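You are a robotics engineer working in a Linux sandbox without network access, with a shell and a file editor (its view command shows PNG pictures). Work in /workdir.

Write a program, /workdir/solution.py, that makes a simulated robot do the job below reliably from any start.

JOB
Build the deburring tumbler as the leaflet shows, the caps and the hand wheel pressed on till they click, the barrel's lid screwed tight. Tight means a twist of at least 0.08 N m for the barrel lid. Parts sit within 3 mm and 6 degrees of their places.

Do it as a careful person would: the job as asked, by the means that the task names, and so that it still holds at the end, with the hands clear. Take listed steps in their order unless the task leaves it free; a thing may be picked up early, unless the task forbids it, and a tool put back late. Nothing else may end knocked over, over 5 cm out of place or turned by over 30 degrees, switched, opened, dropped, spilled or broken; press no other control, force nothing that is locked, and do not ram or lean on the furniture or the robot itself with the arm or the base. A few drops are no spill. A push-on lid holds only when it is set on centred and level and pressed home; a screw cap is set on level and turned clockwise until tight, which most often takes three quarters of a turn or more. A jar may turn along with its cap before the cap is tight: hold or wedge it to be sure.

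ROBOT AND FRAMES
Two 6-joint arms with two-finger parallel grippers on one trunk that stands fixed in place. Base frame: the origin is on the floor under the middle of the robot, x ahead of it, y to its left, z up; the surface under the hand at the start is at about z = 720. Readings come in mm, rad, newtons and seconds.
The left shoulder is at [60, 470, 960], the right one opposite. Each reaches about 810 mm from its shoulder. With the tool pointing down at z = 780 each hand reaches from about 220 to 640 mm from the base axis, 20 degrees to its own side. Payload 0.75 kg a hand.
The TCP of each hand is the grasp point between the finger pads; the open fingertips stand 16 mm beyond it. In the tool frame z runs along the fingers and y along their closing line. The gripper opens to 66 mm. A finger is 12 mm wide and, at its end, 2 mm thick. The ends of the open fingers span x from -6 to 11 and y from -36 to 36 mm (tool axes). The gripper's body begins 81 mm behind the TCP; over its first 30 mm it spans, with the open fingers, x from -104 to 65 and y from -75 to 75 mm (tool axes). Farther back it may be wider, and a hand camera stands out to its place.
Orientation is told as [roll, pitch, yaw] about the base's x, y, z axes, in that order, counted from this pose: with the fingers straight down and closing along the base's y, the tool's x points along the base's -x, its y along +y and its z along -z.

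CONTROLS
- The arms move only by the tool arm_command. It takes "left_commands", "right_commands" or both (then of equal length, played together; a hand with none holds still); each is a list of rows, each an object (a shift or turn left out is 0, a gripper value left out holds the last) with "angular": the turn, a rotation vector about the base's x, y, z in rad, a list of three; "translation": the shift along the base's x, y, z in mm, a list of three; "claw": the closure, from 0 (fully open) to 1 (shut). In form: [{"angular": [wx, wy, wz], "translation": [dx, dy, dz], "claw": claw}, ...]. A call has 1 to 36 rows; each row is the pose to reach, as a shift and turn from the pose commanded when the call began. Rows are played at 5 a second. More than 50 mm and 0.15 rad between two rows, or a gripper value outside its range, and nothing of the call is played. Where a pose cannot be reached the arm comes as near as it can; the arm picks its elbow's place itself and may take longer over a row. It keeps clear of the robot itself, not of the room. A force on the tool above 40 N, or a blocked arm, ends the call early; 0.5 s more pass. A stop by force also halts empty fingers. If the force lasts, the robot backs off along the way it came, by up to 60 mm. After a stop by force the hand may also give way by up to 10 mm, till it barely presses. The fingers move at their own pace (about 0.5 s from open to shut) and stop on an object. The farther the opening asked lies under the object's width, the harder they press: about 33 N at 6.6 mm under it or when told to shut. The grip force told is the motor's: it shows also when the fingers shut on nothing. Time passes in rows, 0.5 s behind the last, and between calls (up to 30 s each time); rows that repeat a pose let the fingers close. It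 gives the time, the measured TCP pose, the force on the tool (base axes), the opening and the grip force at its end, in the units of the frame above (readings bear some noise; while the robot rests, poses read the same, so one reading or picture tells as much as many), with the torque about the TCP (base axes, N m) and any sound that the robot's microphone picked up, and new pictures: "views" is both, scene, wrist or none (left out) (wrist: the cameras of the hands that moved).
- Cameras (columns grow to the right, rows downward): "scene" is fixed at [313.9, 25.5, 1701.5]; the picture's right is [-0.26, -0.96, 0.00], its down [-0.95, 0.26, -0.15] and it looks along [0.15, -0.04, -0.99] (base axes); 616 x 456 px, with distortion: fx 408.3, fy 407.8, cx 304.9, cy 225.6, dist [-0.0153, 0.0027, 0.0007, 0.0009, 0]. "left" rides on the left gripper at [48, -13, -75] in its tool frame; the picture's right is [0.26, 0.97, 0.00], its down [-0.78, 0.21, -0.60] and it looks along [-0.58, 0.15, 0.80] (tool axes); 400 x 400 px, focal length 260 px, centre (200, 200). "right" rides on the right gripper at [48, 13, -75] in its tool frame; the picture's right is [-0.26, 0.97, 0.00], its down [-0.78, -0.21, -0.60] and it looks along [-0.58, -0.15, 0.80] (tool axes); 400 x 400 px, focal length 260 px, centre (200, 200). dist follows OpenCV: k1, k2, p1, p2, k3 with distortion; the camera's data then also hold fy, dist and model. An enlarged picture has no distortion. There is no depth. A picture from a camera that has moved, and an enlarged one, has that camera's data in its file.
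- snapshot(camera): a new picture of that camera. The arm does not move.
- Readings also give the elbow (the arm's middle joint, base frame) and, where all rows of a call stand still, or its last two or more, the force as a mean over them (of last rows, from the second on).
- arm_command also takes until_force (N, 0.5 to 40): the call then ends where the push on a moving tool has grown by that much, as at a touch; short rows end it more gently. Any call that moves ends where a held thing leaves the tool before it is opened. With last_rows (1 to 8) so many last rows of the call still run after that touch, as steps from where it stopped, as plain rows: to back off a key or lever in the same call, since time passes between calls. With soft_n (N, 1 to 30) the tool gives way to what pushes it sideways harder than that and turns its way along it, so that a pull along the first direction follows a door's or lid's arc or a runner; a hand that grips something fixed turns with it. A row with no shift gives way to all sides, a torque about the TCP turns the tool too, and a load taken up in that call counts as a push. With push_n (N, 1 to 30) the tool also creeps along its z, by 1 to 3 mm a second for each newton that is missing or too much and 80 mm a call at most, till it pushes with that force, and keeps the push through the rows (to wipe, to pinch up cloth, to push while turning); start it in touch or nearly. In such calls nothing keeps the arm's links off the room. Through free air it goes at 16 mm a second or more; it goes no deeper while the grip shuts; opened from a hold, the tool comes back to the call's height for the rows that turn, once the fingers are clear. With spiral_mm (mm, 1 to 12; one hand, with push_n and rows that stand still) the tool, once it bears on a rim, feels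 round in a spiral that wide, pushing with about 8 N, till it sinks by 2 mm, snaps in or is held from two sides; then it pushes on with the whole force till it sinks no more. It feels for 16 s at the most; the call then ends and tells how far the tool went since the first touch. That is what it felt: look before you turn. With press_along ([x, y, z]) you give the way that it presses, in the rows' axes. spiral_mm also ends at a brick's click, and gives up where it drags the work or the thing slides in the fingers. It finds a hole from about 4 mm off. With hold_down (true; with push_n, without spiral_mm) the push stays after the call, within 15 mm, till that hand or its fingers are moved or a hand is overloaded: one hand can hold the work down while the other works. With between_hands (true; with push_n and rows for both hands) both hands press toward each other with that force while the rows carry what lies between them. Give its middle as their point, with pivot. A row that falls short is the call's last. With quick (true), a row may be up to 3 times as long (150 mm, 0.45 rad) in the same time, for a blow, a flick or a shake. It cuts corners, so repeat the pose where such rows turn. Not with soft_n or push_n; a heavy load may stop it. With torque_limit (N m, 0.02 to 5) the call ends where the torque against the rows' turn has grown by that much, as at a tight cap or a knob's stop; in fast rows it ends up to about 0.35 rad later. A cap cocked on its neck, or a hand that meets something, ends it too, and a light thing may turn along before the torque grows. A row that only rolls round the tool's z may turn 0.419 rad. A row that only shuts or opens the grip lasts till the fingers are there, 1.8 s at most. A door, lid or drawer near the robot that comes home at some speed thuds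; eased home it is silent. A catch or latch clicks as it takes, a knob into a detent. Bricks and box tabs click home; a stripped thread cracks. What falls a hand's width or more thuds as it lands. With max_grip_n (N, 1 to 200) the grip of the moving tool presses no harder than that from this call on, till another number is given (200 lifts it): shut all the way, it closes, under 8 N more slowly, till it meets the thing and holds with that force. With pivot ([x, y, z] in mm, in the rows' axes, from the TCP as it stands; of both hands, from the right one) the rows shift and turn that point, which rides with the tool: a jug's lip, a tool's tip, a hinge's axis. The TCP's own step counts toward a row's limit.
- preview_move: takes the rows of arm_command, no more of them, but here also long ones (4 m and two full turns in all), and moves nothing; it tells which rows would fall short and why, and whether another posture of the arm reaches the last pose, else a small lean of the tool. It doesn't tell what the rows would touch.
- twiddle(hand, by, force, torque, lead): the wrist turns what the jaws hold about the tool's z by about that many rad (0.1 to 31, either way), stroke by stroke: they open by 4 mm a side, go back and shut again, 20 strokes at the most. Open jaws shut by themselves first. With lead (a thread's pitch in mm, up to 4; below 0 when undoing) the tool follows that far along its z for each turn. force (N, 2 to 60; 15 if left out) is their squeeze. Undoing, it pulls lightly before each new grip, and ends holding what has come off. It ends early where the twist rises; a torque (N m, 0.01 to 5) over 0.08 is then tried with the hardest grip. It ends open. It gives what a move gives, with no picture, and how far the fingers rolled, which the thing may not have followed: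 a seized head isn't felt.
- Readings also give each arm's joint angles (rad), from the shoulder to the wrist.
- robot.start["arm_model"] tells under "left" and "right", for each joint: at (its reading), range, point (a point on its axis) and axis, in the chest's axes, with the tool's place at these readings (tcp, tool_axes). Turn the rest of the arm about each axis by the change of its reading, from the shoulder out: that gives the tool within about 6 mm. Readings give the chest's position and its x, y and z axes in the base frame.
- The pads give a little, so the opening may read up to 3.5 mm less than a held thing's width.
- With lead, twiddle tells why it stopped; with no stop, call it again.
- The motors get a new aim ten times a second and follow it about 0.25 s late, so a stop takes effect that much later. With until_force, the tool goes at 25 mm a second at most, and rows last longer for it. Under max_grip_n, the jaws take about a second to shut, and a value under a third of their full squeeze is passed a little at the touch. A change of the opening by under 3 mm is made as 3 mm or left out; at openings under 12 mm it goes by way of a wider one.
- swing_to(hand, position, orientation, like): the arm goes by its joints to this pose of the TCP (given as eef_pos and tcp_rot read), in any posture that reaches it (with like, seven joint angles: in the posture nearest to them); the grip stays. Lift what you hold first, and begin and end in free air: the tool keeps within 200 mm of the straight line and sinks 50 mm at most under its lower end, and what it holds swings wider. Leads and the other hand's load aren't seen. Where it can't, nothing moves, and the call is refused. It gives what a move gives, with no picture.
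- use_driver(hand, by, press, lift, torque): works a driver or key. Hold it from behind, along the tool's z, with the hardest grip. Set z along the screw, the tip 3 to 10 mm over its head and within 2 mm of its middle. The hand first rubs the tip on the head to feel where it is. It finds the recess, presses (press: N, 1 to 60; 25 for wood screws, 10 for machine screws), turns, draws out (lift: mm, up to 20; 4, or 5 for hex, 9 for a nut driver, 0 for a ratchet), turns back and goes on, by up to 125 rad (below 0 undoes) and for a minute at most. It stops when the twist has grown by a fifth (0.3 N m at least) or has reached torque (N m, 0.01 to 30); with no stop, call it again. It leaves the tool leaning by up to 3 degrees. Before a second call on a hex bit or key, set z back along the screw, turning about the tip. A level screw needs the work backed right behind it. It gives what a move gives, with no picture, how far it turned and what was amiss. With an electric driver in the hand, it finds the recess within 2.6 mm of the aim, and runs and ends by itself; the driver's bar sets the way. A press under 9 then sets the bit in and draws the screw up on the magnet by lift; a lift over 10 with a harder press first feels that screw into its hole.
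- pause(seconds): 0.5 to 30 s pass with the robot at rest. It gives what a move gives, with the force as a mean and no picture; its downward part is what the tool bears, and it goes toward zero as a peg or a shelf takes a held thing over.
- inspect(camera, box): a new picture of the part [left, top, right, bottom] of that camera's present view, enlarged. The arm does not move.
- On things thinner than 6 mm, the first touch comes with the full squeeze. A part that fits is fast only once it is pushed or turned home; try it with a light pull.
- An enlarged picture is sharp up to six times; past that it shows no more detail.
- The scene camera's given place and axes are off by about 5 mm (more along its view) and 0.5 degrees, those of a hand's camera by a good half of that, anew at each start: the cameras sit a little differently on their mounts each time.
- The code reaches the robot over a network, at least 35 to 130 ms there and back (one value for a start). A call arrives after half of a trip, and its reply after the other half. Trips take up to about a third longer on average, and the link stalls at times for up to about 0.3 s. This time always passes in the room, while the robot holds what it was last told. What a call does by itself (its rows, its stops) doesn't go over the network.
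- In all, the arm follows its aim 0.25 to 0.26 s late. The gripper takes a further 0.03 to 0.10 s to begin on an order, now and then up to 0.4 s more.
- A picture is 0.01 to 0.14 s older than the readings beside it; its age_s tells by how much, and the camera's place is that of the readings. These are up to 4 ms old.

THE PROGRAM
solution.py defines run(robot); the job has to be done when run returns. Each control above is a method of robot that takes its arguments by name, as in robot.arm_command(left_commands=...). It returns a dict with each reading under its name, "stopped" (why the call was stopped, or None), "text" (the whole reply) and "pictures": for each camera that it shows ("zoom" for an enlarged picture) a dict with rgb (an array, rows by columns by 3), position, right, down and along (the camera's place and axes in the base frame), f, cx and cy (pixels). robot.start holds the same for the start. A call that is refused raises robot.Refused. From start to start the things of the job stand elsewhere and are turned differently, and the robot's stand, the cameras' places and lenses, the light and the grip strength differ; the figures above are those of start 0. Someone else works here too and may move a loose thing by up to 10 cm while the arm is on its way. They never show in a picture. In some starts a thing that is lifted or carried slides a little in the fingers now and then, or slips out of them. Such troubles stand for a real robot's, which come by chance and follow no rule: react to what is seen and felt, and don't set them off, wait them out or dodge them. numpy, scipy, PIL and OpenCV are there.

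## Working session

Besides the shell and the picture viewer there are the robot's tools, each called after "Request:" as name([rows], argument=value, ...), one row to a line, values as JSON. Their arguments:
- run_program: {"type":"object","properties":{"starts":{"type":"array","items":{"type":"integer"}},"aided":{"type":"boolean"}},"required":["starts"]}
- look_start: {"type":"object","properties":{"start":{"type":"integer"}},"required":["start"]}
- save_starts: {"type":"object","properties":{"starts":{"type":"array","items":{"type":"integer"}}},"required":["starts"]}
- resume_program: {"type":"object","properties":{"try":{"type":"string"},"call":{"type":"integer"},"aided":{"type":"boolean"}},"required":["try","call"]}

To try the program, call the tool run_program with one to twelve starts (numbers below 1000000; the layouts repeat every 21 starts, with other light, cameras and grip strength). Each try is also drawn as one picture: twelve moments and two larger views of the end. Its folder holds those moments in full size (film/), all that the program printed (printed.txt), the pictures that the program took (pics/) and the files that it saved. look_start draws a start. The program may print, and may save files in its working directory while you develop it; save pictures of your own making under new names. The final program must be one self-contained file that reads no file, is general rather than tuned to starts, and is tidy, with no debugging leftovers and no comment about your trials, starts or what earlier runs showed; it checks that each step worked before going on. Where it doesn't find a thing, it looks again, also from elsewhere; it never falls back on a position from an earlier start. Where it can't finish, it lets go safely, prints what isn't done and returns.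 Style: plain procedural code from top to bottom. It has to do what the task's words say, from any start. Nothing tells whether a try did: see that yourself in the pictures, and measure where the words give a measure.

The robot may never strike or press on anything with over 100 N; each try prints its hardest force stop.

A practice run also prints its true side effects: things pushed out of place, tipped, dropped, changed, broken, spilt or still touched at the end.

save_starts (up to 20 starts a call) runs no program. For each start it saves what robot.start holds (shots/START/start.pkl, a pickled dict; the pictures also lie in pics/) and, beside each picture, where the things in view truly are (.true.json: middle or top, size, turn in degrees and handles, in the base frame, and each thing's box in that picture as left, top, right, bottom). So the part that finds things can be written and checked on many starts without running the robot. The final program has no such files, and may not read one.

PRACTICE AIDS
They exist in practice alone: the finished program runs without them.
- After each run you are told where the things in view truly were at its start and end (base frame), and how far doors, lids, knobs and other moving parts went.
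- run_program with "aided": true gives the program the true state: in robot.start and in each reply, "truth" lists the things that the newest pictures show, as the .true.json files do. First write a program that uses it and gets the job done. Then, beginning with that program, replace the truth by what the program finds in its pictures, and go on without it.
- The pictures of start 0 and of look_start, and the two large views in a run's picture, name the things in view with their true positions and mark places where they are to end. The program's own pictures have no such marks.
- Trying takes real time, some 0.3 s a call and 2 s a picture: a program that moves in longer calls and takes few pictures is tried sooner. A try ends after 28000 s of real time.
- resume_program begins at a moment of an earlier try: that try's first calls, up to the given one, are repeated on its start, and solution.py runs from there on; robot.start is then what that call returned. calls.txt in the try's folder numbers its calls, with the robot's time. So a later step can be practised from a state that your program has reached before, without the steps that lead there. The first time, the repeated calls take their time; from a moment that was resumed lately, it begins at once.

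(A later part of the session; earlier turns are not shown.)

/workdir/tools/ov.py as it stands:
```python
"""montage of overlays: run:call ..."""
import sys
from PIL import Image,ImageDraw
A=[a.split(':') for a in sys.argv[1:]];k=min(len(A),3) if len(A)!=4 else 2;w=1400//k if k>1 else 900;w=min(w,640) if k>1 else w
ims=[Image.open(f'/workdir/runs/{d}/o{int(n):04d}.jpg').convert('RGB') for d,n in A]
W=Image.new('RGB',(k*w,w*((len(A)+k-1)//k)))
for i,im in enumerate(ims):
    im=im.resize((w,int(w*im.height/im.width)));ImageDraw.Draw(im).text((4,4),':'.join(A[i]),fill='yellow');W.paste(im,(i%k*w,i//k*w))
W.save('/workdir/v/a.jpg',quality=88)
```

```bash
cd /workdir && cat src/c_vision.py; python3 tools/ov.py 054_start205:52 054_start205:56 054_start205:61 054_start205:66 054_start205:69 054_start205:73
```

```text
# ---------------------------------------------------------------- pictures

WOOD = np.array([1.26, 1.0, 0.69])
BLURS = (1.0, 2.0, 4.0)


def make_view(picture, camera):
    """A picture with the pose of its camera; the colour cast is taken out."""
    image = picture["rgb"].astype(np.float32)
    focal, centre = float(picture["f"]), np.array([picture["cx"], picture["cy"]], float)
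    if picture.get("dist") is not None:
        lens = np.array([[focal, 0, centre[0]], [0, picture.get("fy", focal), centre[1]], [0, 0, 1]])
        plain = np.array([[focal, 0, centre[0]], [0, focal, centre[1]], [0, 0, 1]])
        image = cv2.undistort(image, lens, np.array(picture["dist"], float), None, plain)
    axes = Rotation.from_matrix(np.c_[picture["right"], picture["down"], picture["along"]]).as_matrix()
    return SimpleNamespace(image=image * S.balance[camera], focal=focal, centre=centre, camera=camera, maps={},
                           place=pose(picture["position"], axes))


def project(view, points):
    local = apply(inverse(view.place), points)
    return local[..., :2] / np.maximum(local[..., 2:], 1.0) * view.focal + view.centre


def rays(view, pixels):
    pixels = np.asarray(pixels, float)
    local = np.concatenate([(pixels - view.centre) / view.focal, np.ones(pixels.shape[:-1] + (1,))], -1)
    return local @ view.place[:3, :3].T


def on_level(view, pixels, height):
    along = rays(view, pixels)
    return view.place[:3, 3] + along * (height - view.place[2, 3]) / along[..., 2:]


def in_frame(view, pixels, margin=4):
    size = np.array(view.image.shape[1::-1])
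    return np.all((pixels > margin) & (pixels < size - 1 - margin), axis=-1)


def lookup(image, pixels):
    grid = pixels.reshape(pixels.shape[0], -1, 2).astype(np.float32)
    values = cv2.remap(image, grid, None, cv2.INTER_LINEAR, borderMode=cv2.BORDER_CONSTANT)
    return values.reshape(pixels.shape[:-1] + image.shape[2:])


def ramp(value, low, high):
    return np.clip((value - low) / (high - low), 0, 1)


def likeness(view, tint):
    """How much each pixel has the colour of a part, or of the table, from 0 to 1."""
    if tint not in view.maps:
        r, g, b = cv2.split(cv2.GaussianBlur(view.image, (0, 0), 1.0) + 4)
        warm, reddish, yellowish = (r - b) / (r + b), (r - g) / (r + g), (g - b) / (g + b)
        neutral = ramp(warm, 0.23, 0.15) * ramp(warm, -0.2, -0.1) * ramp(reddish, -0.1, -0.05)
        if tint == "blue":
            result = ramp(warm, -0.08, -0.2)
        elif tint == "orange":
            result = ramp(reddish, 0.17, 0.26) * ramp(yellowish, 0.12, 0.22)
        elif tint == "red":
            result = ramp(reddish, 0.16, 0.26) * ramp(yellowish, 0.2, 0.1)
        elif tint == "yellow":
            result = ramp(yellowish, 0.3, 0.42) * ramp(reddish, 0.19, 0.14)
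        elif tint == "black":
            result = neutral * ramp(np.maximum(r, g) / np.percentile(r, 80), 0.62, 0.42)
        elif tint == "pale":
            result = neutral * ramp(g / np.percentile(g, 70), 0.35, 0.6)
        elif tint == "grey":
            result = neutral
        else:
            result = ramp(abs(yellowish - 0.2), 0.13, 0.09) * ramp(abs(reddish - 0.13), 0.1, 0.07)
        view.maps[tint] = result.astype(np.float32)
    return view.maps[tint]


def edge_map(view, blur):
    """Strength and direction of the edges at one scale, as a vector of twice the edge's angle."""
    if blur not in view.maps:
        smooth = cv2.GaussianBlur(view.image, (0, 0), blur)
        level = cv2.GaussianBlur(view.image.mean(2), (0, 0), 3 + blur) + 25
        gx = cv2.Sobel(smooth, cv2.CV_32F, 1, 0) / level[..., None] * (blur + 0.6) / 8
        gy = cv2.Sobel(smooth, cv2.CV_32F, 0, 1) / level[..., None] * (blur + 0.6) / 8
        xx, xy, yy = (gx * gx).sum(2), (gx * gy).sum(2), (gy * gy).sum(2)
        total = xx + yy
        scale = 1 / (np.sqrt(total) + 1e-6) / (np.sqrt(total) + 0.12)
        view.maps[blur] = np.dstack([(xx - yy) * scale, 2 * xy * scale]).astype(np.float32)
    return view.maps[blur]


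# ---------------------------------------------------------------- matching a shape to a picture

def hidden(eye, points, blockers, margin):
    """Which points lie behind one of the (shape, pose) pairs."""
    result = np.zeros(len(points), bool)
    for shape, place in blockers:
        back = inverse(place)
        start, ends = apply(back, eye), apply(back, points)
        for planes in shape.solids:
            a = planes[:, :3] @ start + planes[:, 3] - margin
            b = ends @ planes[:, :3].T + planes[:, 3] - margin
            cut = a / np.where(abs(a - b) < 1e-9, 1e-9, a - b)
            enter = np.where((a > 0) & (b <= 0), cut, 0).max(1)
            leave = np.where((a <= 0) & (b > 0), cut, 1).min(1)
            result |= (enter < leave) & ~((a > 0) & (b > 0)).any(1)
    return result


def visible_edges(view, shape, place, blockers, margin=4):
    """Points on the edges in sight: position, tangent, way into the part (base axes) and weight."""
    eye = apply(inverse(place), view.place[:3, 3])
    rows = [shape.edges]
    for radius, low, high, weight in shape.tubes:
        spread = np.arccos(min(1.0, radius / max(np.hypot(eye[0], eye[1]), 1e-6)))
        for side in (-1, 1):
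            angle = heading(eye) + side * spread
            out = np.array([np.cos(angle), np.sin(angle), 0])
            rows.append(line(out * radius + low * Z, out * radius + high * Z, unit(eye), out, weight))
    rows = np.vstack(rows)
    to_eye = unit(eye - rows[:, :3])
    first, second = (rows[:, 6:9] * to_eye).sum(1), (rows[:, 9:12] * to_eye).sum(1)
    inward = -np.where((first < second)[:, None], rows[:, 6:9], rows[:, 9:12])
    weight = rows[:, 12] * np.where(np.minimum(first, second) > 0.05, shape.crease, 1.0)
    weight = weight * np.linalg.norm(np.cross(rows[:, 3:6], to_eye), axis=1)
    points = apply(place, rows[:, :3])
    keep = (np.maximum(first, second) > 0.08) & (weight > 0.05) & in_frame(view, project(view, points), margin)
    keep &= (points - view.place[:3, 3]) @ view.place[:3, 2] > 20
    keep[keep] = ~hidden(view.place[:3, 3], points[keep], [(shape, place)], -0.35)
    keep[keep] = ~hidden(view.place[:3, 3], points[keep], blockers, 0.6)
    rotation = place[:3, :3].T
    return points[keep], rows[keep, 3:6] @ rotation, inward[keep] @ rotation, weight[keep]


def edge_geometry(view, points, tangents, inward, pivot):
    """Pixels, outward normals, pixels per mm, and how the pixels move with a step about the pivot."""
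    local = apply(inverse(view.place), points)
    scale = view.focal / local[:, 2]
    axes = view.place[:3, :3].T
    slope = (axes[None, :2] - (local[:, :2] / local[:, 2:])[:, :, None] * axes[2]) * scale[:, None, None]
    normals = unit(np.einsum("nij,nj->ni", slope, tangents))[:, ::-1] * [1, -1]
    normals *= np.where(np.einsum("ni,nij,nj->n", normals, slope, inward) > 0, -1, 1)[:, None]
    motion = np.concatenate([slope, np.cross((points - pivot)[:, None], slope)], axis=2)
    return local[:, :2] * scale[:, None] + view.centre, normals, scale, motion


def edge_scores(view, blur, tint, pixels, normals):
    """How much the picture has, at each pixel, an edge with that normal and the tint within it."""
    doubled = np.c_[normals[:, 0] ** 2 - normals[:, 1] ** 2, 2 * normals[:, 0] * normals[:, 1]]
    fit = np.maximum((lookup(edge_map(view, blur), pixels) * doubled).sum(2), 0)
    return (fit + 0.15) * (0.35 + 0.65 * lookup(likeness(view, tint), pixels - normals * (1.5 + blur))) if tint else fit


def search(view, shape, place, covariance, blockers):
    """The likeliest step of the shape, from many trial steps drawn from its uncertainty."""
    points, tangents, inward, weight = visible_edges(view, shape, place, blockers, margin=-10)
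    if len(points) < 8:
        return np.zeros(6)
    some = slice(None, None, len(points) // 140 + 1)
    pixels, normals, _, motion = edge_geometry(view, points[some], tangents[some], inward[some], place[:3, 3])
    weight = weight[some] / weight[some].sum()
    values, vectors = np.linalg.eigh(covariance)
    root = vectors * np.sqrt(np.maximum(values, 0))
    _, spread, ways = np.linalg.svd(np.einsum("ni,nij->nj", normals, motion) @ root * np.sqrt(weight)[:, None],
                                    full_matrices=False)
    if spread[0] < 0.7:
        return np.zeros(6)
    root = root @ ways.T
    motion = (motion @ root).reshape(-1, 6).T
    random = np.random.default_rng(0)
    trials = random.normal(size=(int(np.clip(60 * spread[0] ** 1.5, 300, 4000)), 6)) * 1.25
    trials[0] = 0
    levels = [blur for blur in BLURS[::-1] if blur < max(spread[0] / 1.5, 1.5)]
    for blur, jitter in [(b, j) for b in levels for j in (1.2, 0.6)] + [(BLURS[0], 0)]:
        moved = pixels + (trials @ motion).reshape(len(trials), -1, 2)
        score = edge_scores(view, blur, shape.tint, moved, normals) @ weight - 0.006 * (trials ** 2).sum(1)
        best = trials[np.argsort(-score)[:25]]
        reach = np.minimum(jitter * blur / np.maximum(spread, 1e-6), 0.6)
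        trials = np.vstack([best, np.repeat(best, 24, axis=0) + random.normal(size=(600, 6)) * reach * 0.7])
    return root @ best[0]


def match(view, shape, place, covariance, blockers=()):
    """Fits a shape's edges.  Gives the step from place, the evidence as a matrix, and the share of edges found."""
    step = search(view, shape, place, covariance, blockers)
    prior = np.linalg.inv(covariance)
    smooth = cv2.GaussianBlur(view.image, (0, 0), 0.7)
    evidence, share, length = np.zeros((6, 6)), 0.0, 0.0
    for window in (2.0, 1.5, 1.2, 1.0):
        now = nudged(place, step)
        points, tangents, inward, weight = visible_edges(view, shape, now, blockers)
        if len(points) < 8:
            return np.zeros(6), np.zeros((6, 6)), 0.0, 0.0
        pixels, normals, scale, motion = edge_geometry(view, points, tangents, inward, now[:3, 3])
        motion = np.einsum("ni,nij->nj", normals, motion)
        offsets = np.arange(-8, 8.1, 0.5)
        across = pixels[:, None] + normals[:, None] * offsets[:, None]
        sideways = (normals[:, ::-1] * [1, -1])[:, None]
        profile = sum(lookup(smooth, across + sideways * k) for k in (-2, -1, 0, 1, 2)) / 5
        slope = np.linalg.norm(profile[:, 2:] - profile[:, :-2], axis=2)
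        slope *= in_frame(view, across, 1)[:, 2:] & in_frame(view, across, 1)[:, :-2]
        slope /= profile[:, 12:21].mean((1, 2))[:, None] + 25
        slope = np.maximum(slope - np.percentile(slope, 30, axis=1)[:, None], 0)
        offsets = offsets[1:-1]
        width = window * np.hypot(0.9, 1.7 * shape.rough * scale)[:, None]
        peak = (slope * np.exp(-0.5 * (offsets / width) ** 2)).argmax(1)
        found = offsets[peak]
        for _ in range(3):
            near = slope ** 2 * np.exp(-0.5 * ((offsets - found[:, None]) / 1.3) ** 2) + 1e-12
            found = (near * offsets).sum(1) / near.sum(1)
        strength = slope[np.arange(len(peak)), peak]
        sure = strength ** 2 / (strength ** 2 + 0.025 ** 2)
        noise = np.hypot(0.35, shape.rough * scale)
        change = np.zeros(6)
        for _ in range(4):
            miss = (found - motion @ change) / noise
            trust = weight * sure / (1 + (miss / (1.2 * window)) ** 2) ** 2 / noise ** 2 * STEP / 12
            evidence = motion.T @ (motion * trust[:, None])
            change = np.linalg.solve(evidence + prior, motion.T @ (trust * found) - prior @ step)
        step = difference(nudged(now, change), place)
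        share = float((weight * sure * (abs(miss) < 2.5)).sum() / weight.sum())
        length = float(weight.sum() * STEP)
    return step, evidence, share, length
```

View /workdir/v/a.jpg

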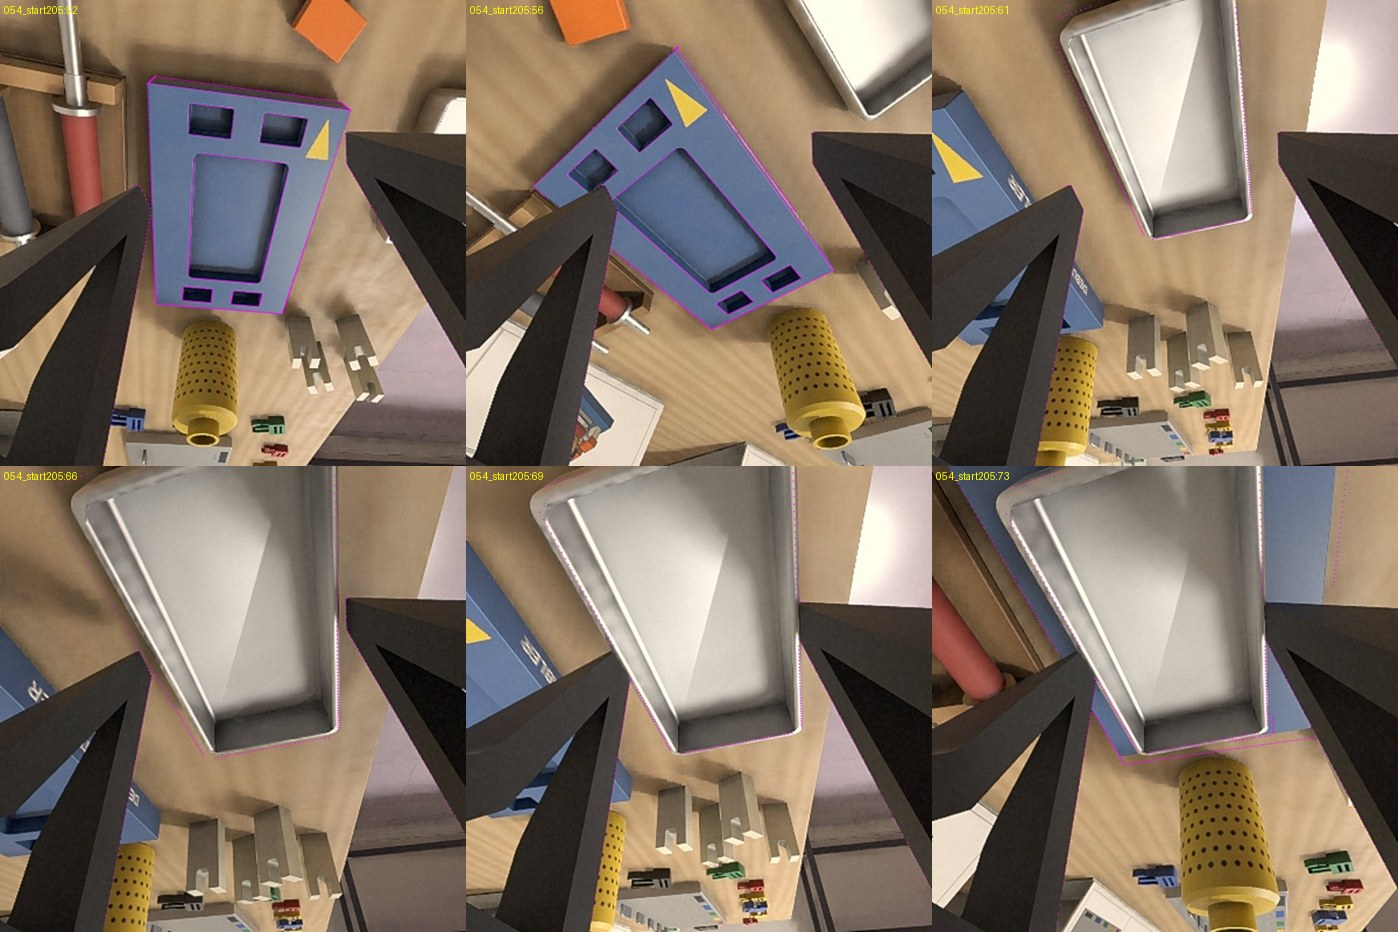

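```bash
cd /workdir && cat tools/ov.py; cat exp/full.py; ls runs/054_start205 | head -40; ls runs/054_start205/pics | head -60 | tr '\n' ' '
```

```text
"""montage of overlays: run:call ..."""
import sys
from PIL import Image,ImageDraw
A=[a.split(':') for a in sys.argv[1:]];k=min(len(A),3) if len(A)!=4 else 2;w=1400//k if k>1 else 900;w=min(w,640) if k>1 else w
ims=[Image.open(f'/workdir/runs/{d}/o{int(n):04d}.jpg').convert('RGB') for d,n in A]
W=Image.new('RGB',(k*w,w*((len(A)+k-1)//k)))
for i,im in enumerate(ims):
    im=im.resize((w,int(w*im.height/im.width)));ImageDraw.Draw(im).text((4,4),':'.join(A[i]),fill='yellow');W.paste(im,(i%k*w,i//k*w))
W.save('/workdir/v/a.jpg',quality=88)
_run=run
_do_step=do_step
def do_step(todo):
    checkpoint(f"{[s is todo for s in STEPS].index(True):02d}{todo.part}_{S.robot.n}");_do_step(todo)
def run(robot):
    import traceback
    try: _run(rec.Rec(robot))
    except Exception: say(traceback.format_exc());raise
    say('END',time.process_time())
calls.txt
cp_00pan_59.pkl
cp_01block_103.pkl
cp_02block_152.pkl
cp_03block_200.pkl
cp_04block_250.pkl
cp_05drive_297.pkl
cp_05drive_365.pkl
cp_05drive_419.pkl
cp_06idle_443.pkl
cp_07cap_472.pkl
cp_07cap_545.pkl
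cp_07cap_610.pkl
cp_07cap_694.pkl
cp_07cap_766.pkl
cp_07cap_834.pkl
dev.txt
film
film.png
log.pkl
o0008.jpg
o0012.jpg
o0014.jpg
o0015.jpg
o0021.jpg
o0024.jpg
o0028.jpg
o0032.jpg
o0038.jpg
o0040.jpg
o0042.jpg
o0044.jpg
o0046.jpg
o0050.jpg
o0052.jpg
o0054.jpg
o0056.jpg
o0059.jpg
o0061.jpg
o0066.jpg
000_left.json 000_left.png 000_right.json 000_right.png 000_scene.json 000_scene.png 008_scene.json 008_scene.png 009_zoom.json 009_zoom.png 010_scene.json 010_scene.png 011_zoom.json 011_zoom.png 012_zoom.json 012_zoom.png 013_zoom.json 013_zoom.png 014_zoom.json 014_zoom.png 015_zoom.json 015_zoom.png 016_zoom.json 016_zoom.png 017_zoom.json 017_zoom.png 018_zoom.json 018_zoom.png 019_zoom.json 019_zoom.png 020_zoom.json 020_zoom.png 021_zoom.json 021_zoom.png 022_zoom.json 022_zoom.png 023_zoom.json 023_zoom.png 024_zoom.json 024_zoom.png 025_zoom.json 025_zoom.png 026_zoom.json 026_zoom.png 027_zoom.json 027_zoom.png 028_zoom.json 028_zoom.png 029_zoom.json 029_zoom.png 031_zoom.json 031_zoom.png 032_zoom.json 032_zoom.png 033_zoom.json 033_zoom.png 034_zoom.json 034_zoom.png 035_zoom.json 035_zoom.png 
```

```bash
cd /workdir && cat dev/fake0.py; ls dev tools exp; cat dev/rec.py | head -60; cat tools/build.py; cat src/d_arms.py
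```

```text
exec(open('/workdir/solution.py').read())
cv2.setNumThreads(1);observe=_observe
def say(*a): pass
class Fake0:
    def __init__(s,n):
        s.start=pickle.load(open(f'/workdir/shots/{n}/start.pkl','rb'));s.n=0
        s.truth=json.load(open(f'/workdir/shots/{n}/pics/000_scene.true.json'))
        f=s.f=s.start['pictures']['scene'];K=np.array([[f['f'],0,f['cx']],[0,f.get('fy',f['f']),f['cy']],[0,0,1]]);s.K=np.array([[f['f'],0,f['cx']],[0,f['f'],f['cy']],[0,0,1]])
        s.M=cv2.undistort(f['rgb'],K,np.array(f['dist'],float),None,s.K) if f.get('dist') is not None else f['rgb']
    def snapshot(s,camera): return s.start
    def inspect(s,camera,box):
        f=s.f;H,W=f['rgb'].shape[:2];z=min(W/(box[2]-box[0]),H/(box[3]-box[1]))
        F=f['f']*z;c=(np.array([f['cx'],f['cy']])-box[:2]+.5)*z-.5;K=np.array([[F,0,c[0]],[0,F,c[1]],[0,0,1]])
        return dict(pictures={'zoom':dict(rgb=cv2.warpPerspective(s.M,K@np.linalg.inv(s.K),(W,H),flags=cv2.INTER_CUBIC),f=F,cx=c[0],cy=c[1],position=f['position'],right=f['right'],down=f['down'],along=f['along'])})
ALL=sorted(int(p.split('/')[-2]) for p in glob.glob('/workdir/shots/*/start.pkl'))
dev:
__pycache__
dev.py
fake.py
fake0.py
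kin.py
lib0.py
load.py
pics.py
rec.py
replay.py
vis0.py

exp:
common.py
d1.py
e1.py
e10.py
e11.py
e12.py
e13.py
e2.py
e3.py
e4.py
e5.py
e6.py
e7.py
e8.py
e9.py
full.py
rep.py
repcap.py
res.py

tools:
basefit.py
build.py
calib0.py
calib1.py
cams.py
caps.py
capstat.py
colstat.py
det.py
dims.py
ed.py
feas.py
feas2.py
findall.py
fing.py
fing2.py
hand.py
lay.py
lint.py
log.sh
mont.py
mount.py
mount2.py
mount3.py
ov.py
rect.py
rect2.py
res.sh
sinks.py
slack2.py
slack3.py
slides.py
stiff.py
stub.py
sum.sh
sys2.py
sys3.py
sys4.py
sys5.py
sys6.py
sys7.py
sysid.py
t1.py
t2.py
t3.py
t4.py
tr.py
"""development only: records every call and reply"""
import pickle,time,numpy as np
class Rec:
    def __init__(s,robot):
        s._r=robot; s.start=robot.start; s.Refused=robot.Refused; s.n=0; s.f=open('log.pkl','wb'); s._log('start',{},robot.start)
    def _log(s,name,kw,r):
        q={k:v for k,v in r.items() if k!='pictures'}
        q['pictures']={c:{k:v for k,v in p.items() if k!='rgb'} for c,p in r.get('pictures',{}).items()}
        pickle.dump((s.n,name,kw,q),s.f); s.f.flush()
    def __getattr__(s,name):
        fn=getattr(s._r,name)
        def call(**kw):
            s.n+=1
            r=fn(**kw); s._log(name,kw,r); return r
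        return call
def load(d):
    out=[]
    with open(d+'/log.pkl','rb') as f:
        while True:
            try: out.append(pickle.load(f))
            except EOFError: return out
import sys,glob,ast
s=''.join(open(f).read() for f in sorted(glob.glob('/workdir/src/*.py')))
if len(sys.argv)>1: s+='\n'+open('/workdir/dev/dev.py').read()+'\n'+''.join(open(f).read()+'\n' for f in sys.argv[1:])
else:
    drop=set()
    for n in ast.walk(ast.parse(s)):
        if isinstance(n,ast.Expr) and isinstance(n.value,ast.Call) and getattr(n.value.func,'id','')=='say': drop|=set(range(n.lineno,n.end_lineno+1))
    s=''.join(l for i,l in enumerate(s.splitlines(True),1) if i not in drop)
    s=s.replace('\n\n# -----','\n\n\n# -----').replace('\n\n\n\n','\n\n\n')
compile(s,'solution.py','exec')
open('/workdir/solution.py','w').write(s)

# ---------------------------------------------------------------- the arms' geometry

JOINTS = [0, 1, 3, 4, 5, 6]
FLIP = np.diag([-1.0, 1.0, -1.0])


def chain(arm, joints):
    """The tool's pose, and each joint's axis and a point on it."""
    motion, axes, points = np.eye(4), np.empty((6, 3)), np.empty((6, 3))
    for i in range(6):
        axes[i], points[i] = motion[:3, :3] @ arm.axes[i], apply(motion, arm.points[i])
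        rotation = turn(arm.axes[i] * joints[i])
        motion = motion @ pose(arm.points[i] - rotation @ arm.points[i], rotation)
    return motion @ arm.tool, axes, points


def forward(arm, joints):
    return chain(arm, joints)[0]


def jacobian(arm, joints, pivot=None):
    tool, axes, points = chain(arm, joints)
    return np.vstack([np.cross(axes, (tool[:3, 3] if pivot is None else pivot) - points).T, axes.T])


def make_arm(model, chest):
    at = np.array(model["at"])[JOINTS]
    axes = Rotation.from_matrix(np.array(model["tool_axes"]).T).as_matrix()
    arm = SimpleNamespace(axes=unit(np.array(model["axis"])[JOINTS]) @ chest[:3, :3].T,
                          points=apply(chest, np.array(model["point"])[JOINTS]), tool=chest @ pose(model["tcp"], axes),
                          limits=np.array(model["range"])[JOINTS], joints=at, offsets=np.zeros(6),
                          aim=at, wish=at, bias=np.zeros(6), in_step=False)
    arm.tool, arm.axes, arm.points = chain(arm, -at)
    arm.shoulder = arm.points[1]
    arm.upper, arm.lower = arm.points[2] - arm.points[1], arm.points[4] - arm.points[2]
    arm.wrist = apply(inverse(arm.tool), arm.points[4])
    return arm


def refine(arm, target, joints, roll=None):
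    """The joints near the given ones that bring the tool to the target.

    Where the wrist is nearly straight, the forearm stays near the given roll and the tool's axes give way.
    """
    weights = np.array([1, 1, 1, 30, 30, 30])
    keep = np.diag([0, 0, 0, 0 if roll is None else 3.0, 0, 0])
    for _ in range(12):
        slope = jacobian(arm, joints) * weights[:, None]
        miss = difference(target, forward(arm, joints)) * weights
        step = np.linalg.solve(slope.T @ slope + keep + 0.1 * np.eye(6), slope.T @ miss + keep @ ((roll or 0) - joints))
        joints = joints + step * min(1.0, 0.4 / (abs(step).max() + 1e-9))
        if abs(step).max() < 2e-5:
            break
    return joints


def posture(arm, target, near, reach, margin):
    """Joints that bring the tool to the target with the elbow up, or None."""
    way = apply(target, arm.wrist) - arm.shoulder
    span, flat, upper, lower = norm(way), norm(way[:2]), norm(arm.upper), norm(arm.lower)
    if not 200 < span < min(reach, upper + lower):
        return None
    rise = np.arctan2(way[2], flat) + np.arccos((upper ** 2 + span ** 2 - lower ** 2) / (2 * upper * span))
    fall = np.arctan2(way[2] - upper * np.sin(rise), flat - upper * np.cos(rise))
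    ahead = np.cross(arm.axes[1], Z)
    second = np.arctan2(arm.upper[2], arm.upper @ ahead) - rise
    third = wrap(np.arctan2(arm.lower[2], arm.lower @ ahead) - fall - second)
    joints = np.array([wrap(heading(way) - heading(ahead)) * arm.axes[0, 2], second, third, 0, 0, 0])
    tool, axes, _ = chain(arm, joints)
    frame = np.c_[axes[3], axes[4], np.cross(axes[3], axes[4])]
    m = frame.T @ target[:3, :3] @ tool[:3, :3].T @ frame
    roll, bend, spin = np.arctan2(m[1, 0], -m[2, 0]), np.arccos(np.clip(m[0, 0], -1, 1)), np.arctan2(m[0, 1], m[0, 2])
    if abs(wrap(roll - near[3])) > np.pi / 2:
        roll, bend, spin = wrap(roll + np.pi), -bend, wrap(spin + np.pi)
    joints[3:] = roll, bend, spin
    if np.any(joints - arm.offsets < arm.limits[:, 0] + margin) or np.any(joints - arm.offsets > arm.limits[:, 1] - margin):
        return None
    return joints


def aimed(azimuth, tilt, spin=0.0):
    """The tool's axes: fingers down, swung outward by tilt, facing along azimuth, spun about the fingers."""
    return turn(Z * azimuth) @ turn(-Y * tilt) @ FLIP @ turn(Z * spin)


def bearing(hand, point):
    return heading(point - S.arms[hand].shoulder)
```

```bash
cd /workdir && cat src/a_math.py; cat dev/dbg.py 2>/dev/null | head -90; cat tools/mount3.py
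```

```text
"""Builds the deburring tumbler in the order of its leaflet.

Lengths are in mm and angles in rad.  A pose is a 4 x 4 matrix in the robot's base frame.
"""
from collections import Counter
from functools import lru_cache
from types import SimpleNamespace

import cv2
import numpy as np
from scipy.spatial import ConvexHull
from scipy.spatial.transform import Rotation

S = SimpleNamespace()
HANDS = ("left", "right")
X, Y, Z = np.eye(3)
DEG = np.pi / 180


class Trouble(Exception):
    """A step did not work out."""


# ---------------------------------------------------------------- poses

def turn(vector):
    return cv2.Rodrigues(np.array(vector, float))[0]


def turn_vector(matrix):
    return Rotation.from_matrix(matrix).as_rotvec()


def pose(position=(0, 0, 0), rotation=np.eye(3)):
    result = np.eye(4)
    result[:3, :3] = rotation
    result[:3, 3] = position
    return result


def inverse(a):
    return pose(-a[:3, :3].T @ a[:3, 3], a[:3, :3].T)


def apply(a, points):
    return np.asarray(points, float) @ a[:3, :3].T + a[:3, 3]


def unit(vector):
    return vector / (np.linalg.norm(vector, axis=-1, keepdims=True) + 1e-12)


def norm(vector):
    return float(np.linalg.norm(vector))


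def wrap(angle, period=2 * np.pi):
    return (angle + period / 2) % period - period / 2


def angle_between(a, b):
    return float(np.arccos(np.clip(unit(a) @ unit(b), -1, 1)))


def turn_onto(a, b):
    """The smallest rotation that takes direction a to direction b."""
    return turn(unit(np.cross(a, b)) * angle_between(a, b))


def heading(vector):
    return float(np.arctan2(vector[1], vector[0]))


def nudged(a, step):
    """Pose a, shifted and turned about its own origin; the step is in base axes."""
    return pose(a[:3, 3] + step[:3], turn(step[3:]) @ a[:3, :3])


def difference(a, b):
    """The step that takes pose b to pose a."""
    return np.r_[a[:3, 3] - b[:3, 3], turn_vector(a[:3, :3] @ b[:3, :3].T)]


def shifted(a, shift):
    return pose(a[:3, 3] + shift, a[:3, :3])

import sys
exec(open('/workdir/dev/fake0.py').read())
src=open('/workdir/bak/src_2100/i_handling.py').read();exec(src[src.index('def mount_camera'):src.index('def calibrate')].replace('mount_camera','mount_old'))
class R: pass
for d in sys.argv[1:]:
    log=rec.load('/workdir/runs/'+d);st=log[0][3]
    for c in st['pictures']: st['pictures'][c]['rgb']=np.array(Image.open(f'/workdir/runs/{d}/pics/000_{c}.png').convert('RGB')) if os.path.exists(f'/workdir/runs/{d}/pics/000_{c}.png') else np.zeros((400,400,3),np.uint8)
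    r=R();r.start=st;r.n=0
    for h in HANDS:
        q=[x for x in log[1:] if x[1]=='snapshot' and x[2]['camera']==h][0][3]
        f=[f for f in sorted(glob.glob(f'/workdir/runs/{d}/pics/*_{h}.png')) if '000_' not in f][0]
        q['pictures'][h]['rgb']=np.array(Image.open(f).convert('RGB'));res=[]
        for fn in (mount_old,mount_camera):
            set_up(r);g=S.things[h+' camera'].local[:3,3].copy();take_readings(q);v=make_view(q['pictures'][h],h);fn(v,h)
            sh=observe(v,h+' fingers');res+=[S.things[h+' camera'].local[:3,3]-g,round(sh,2)]
        print(d,h,g,*res)
```

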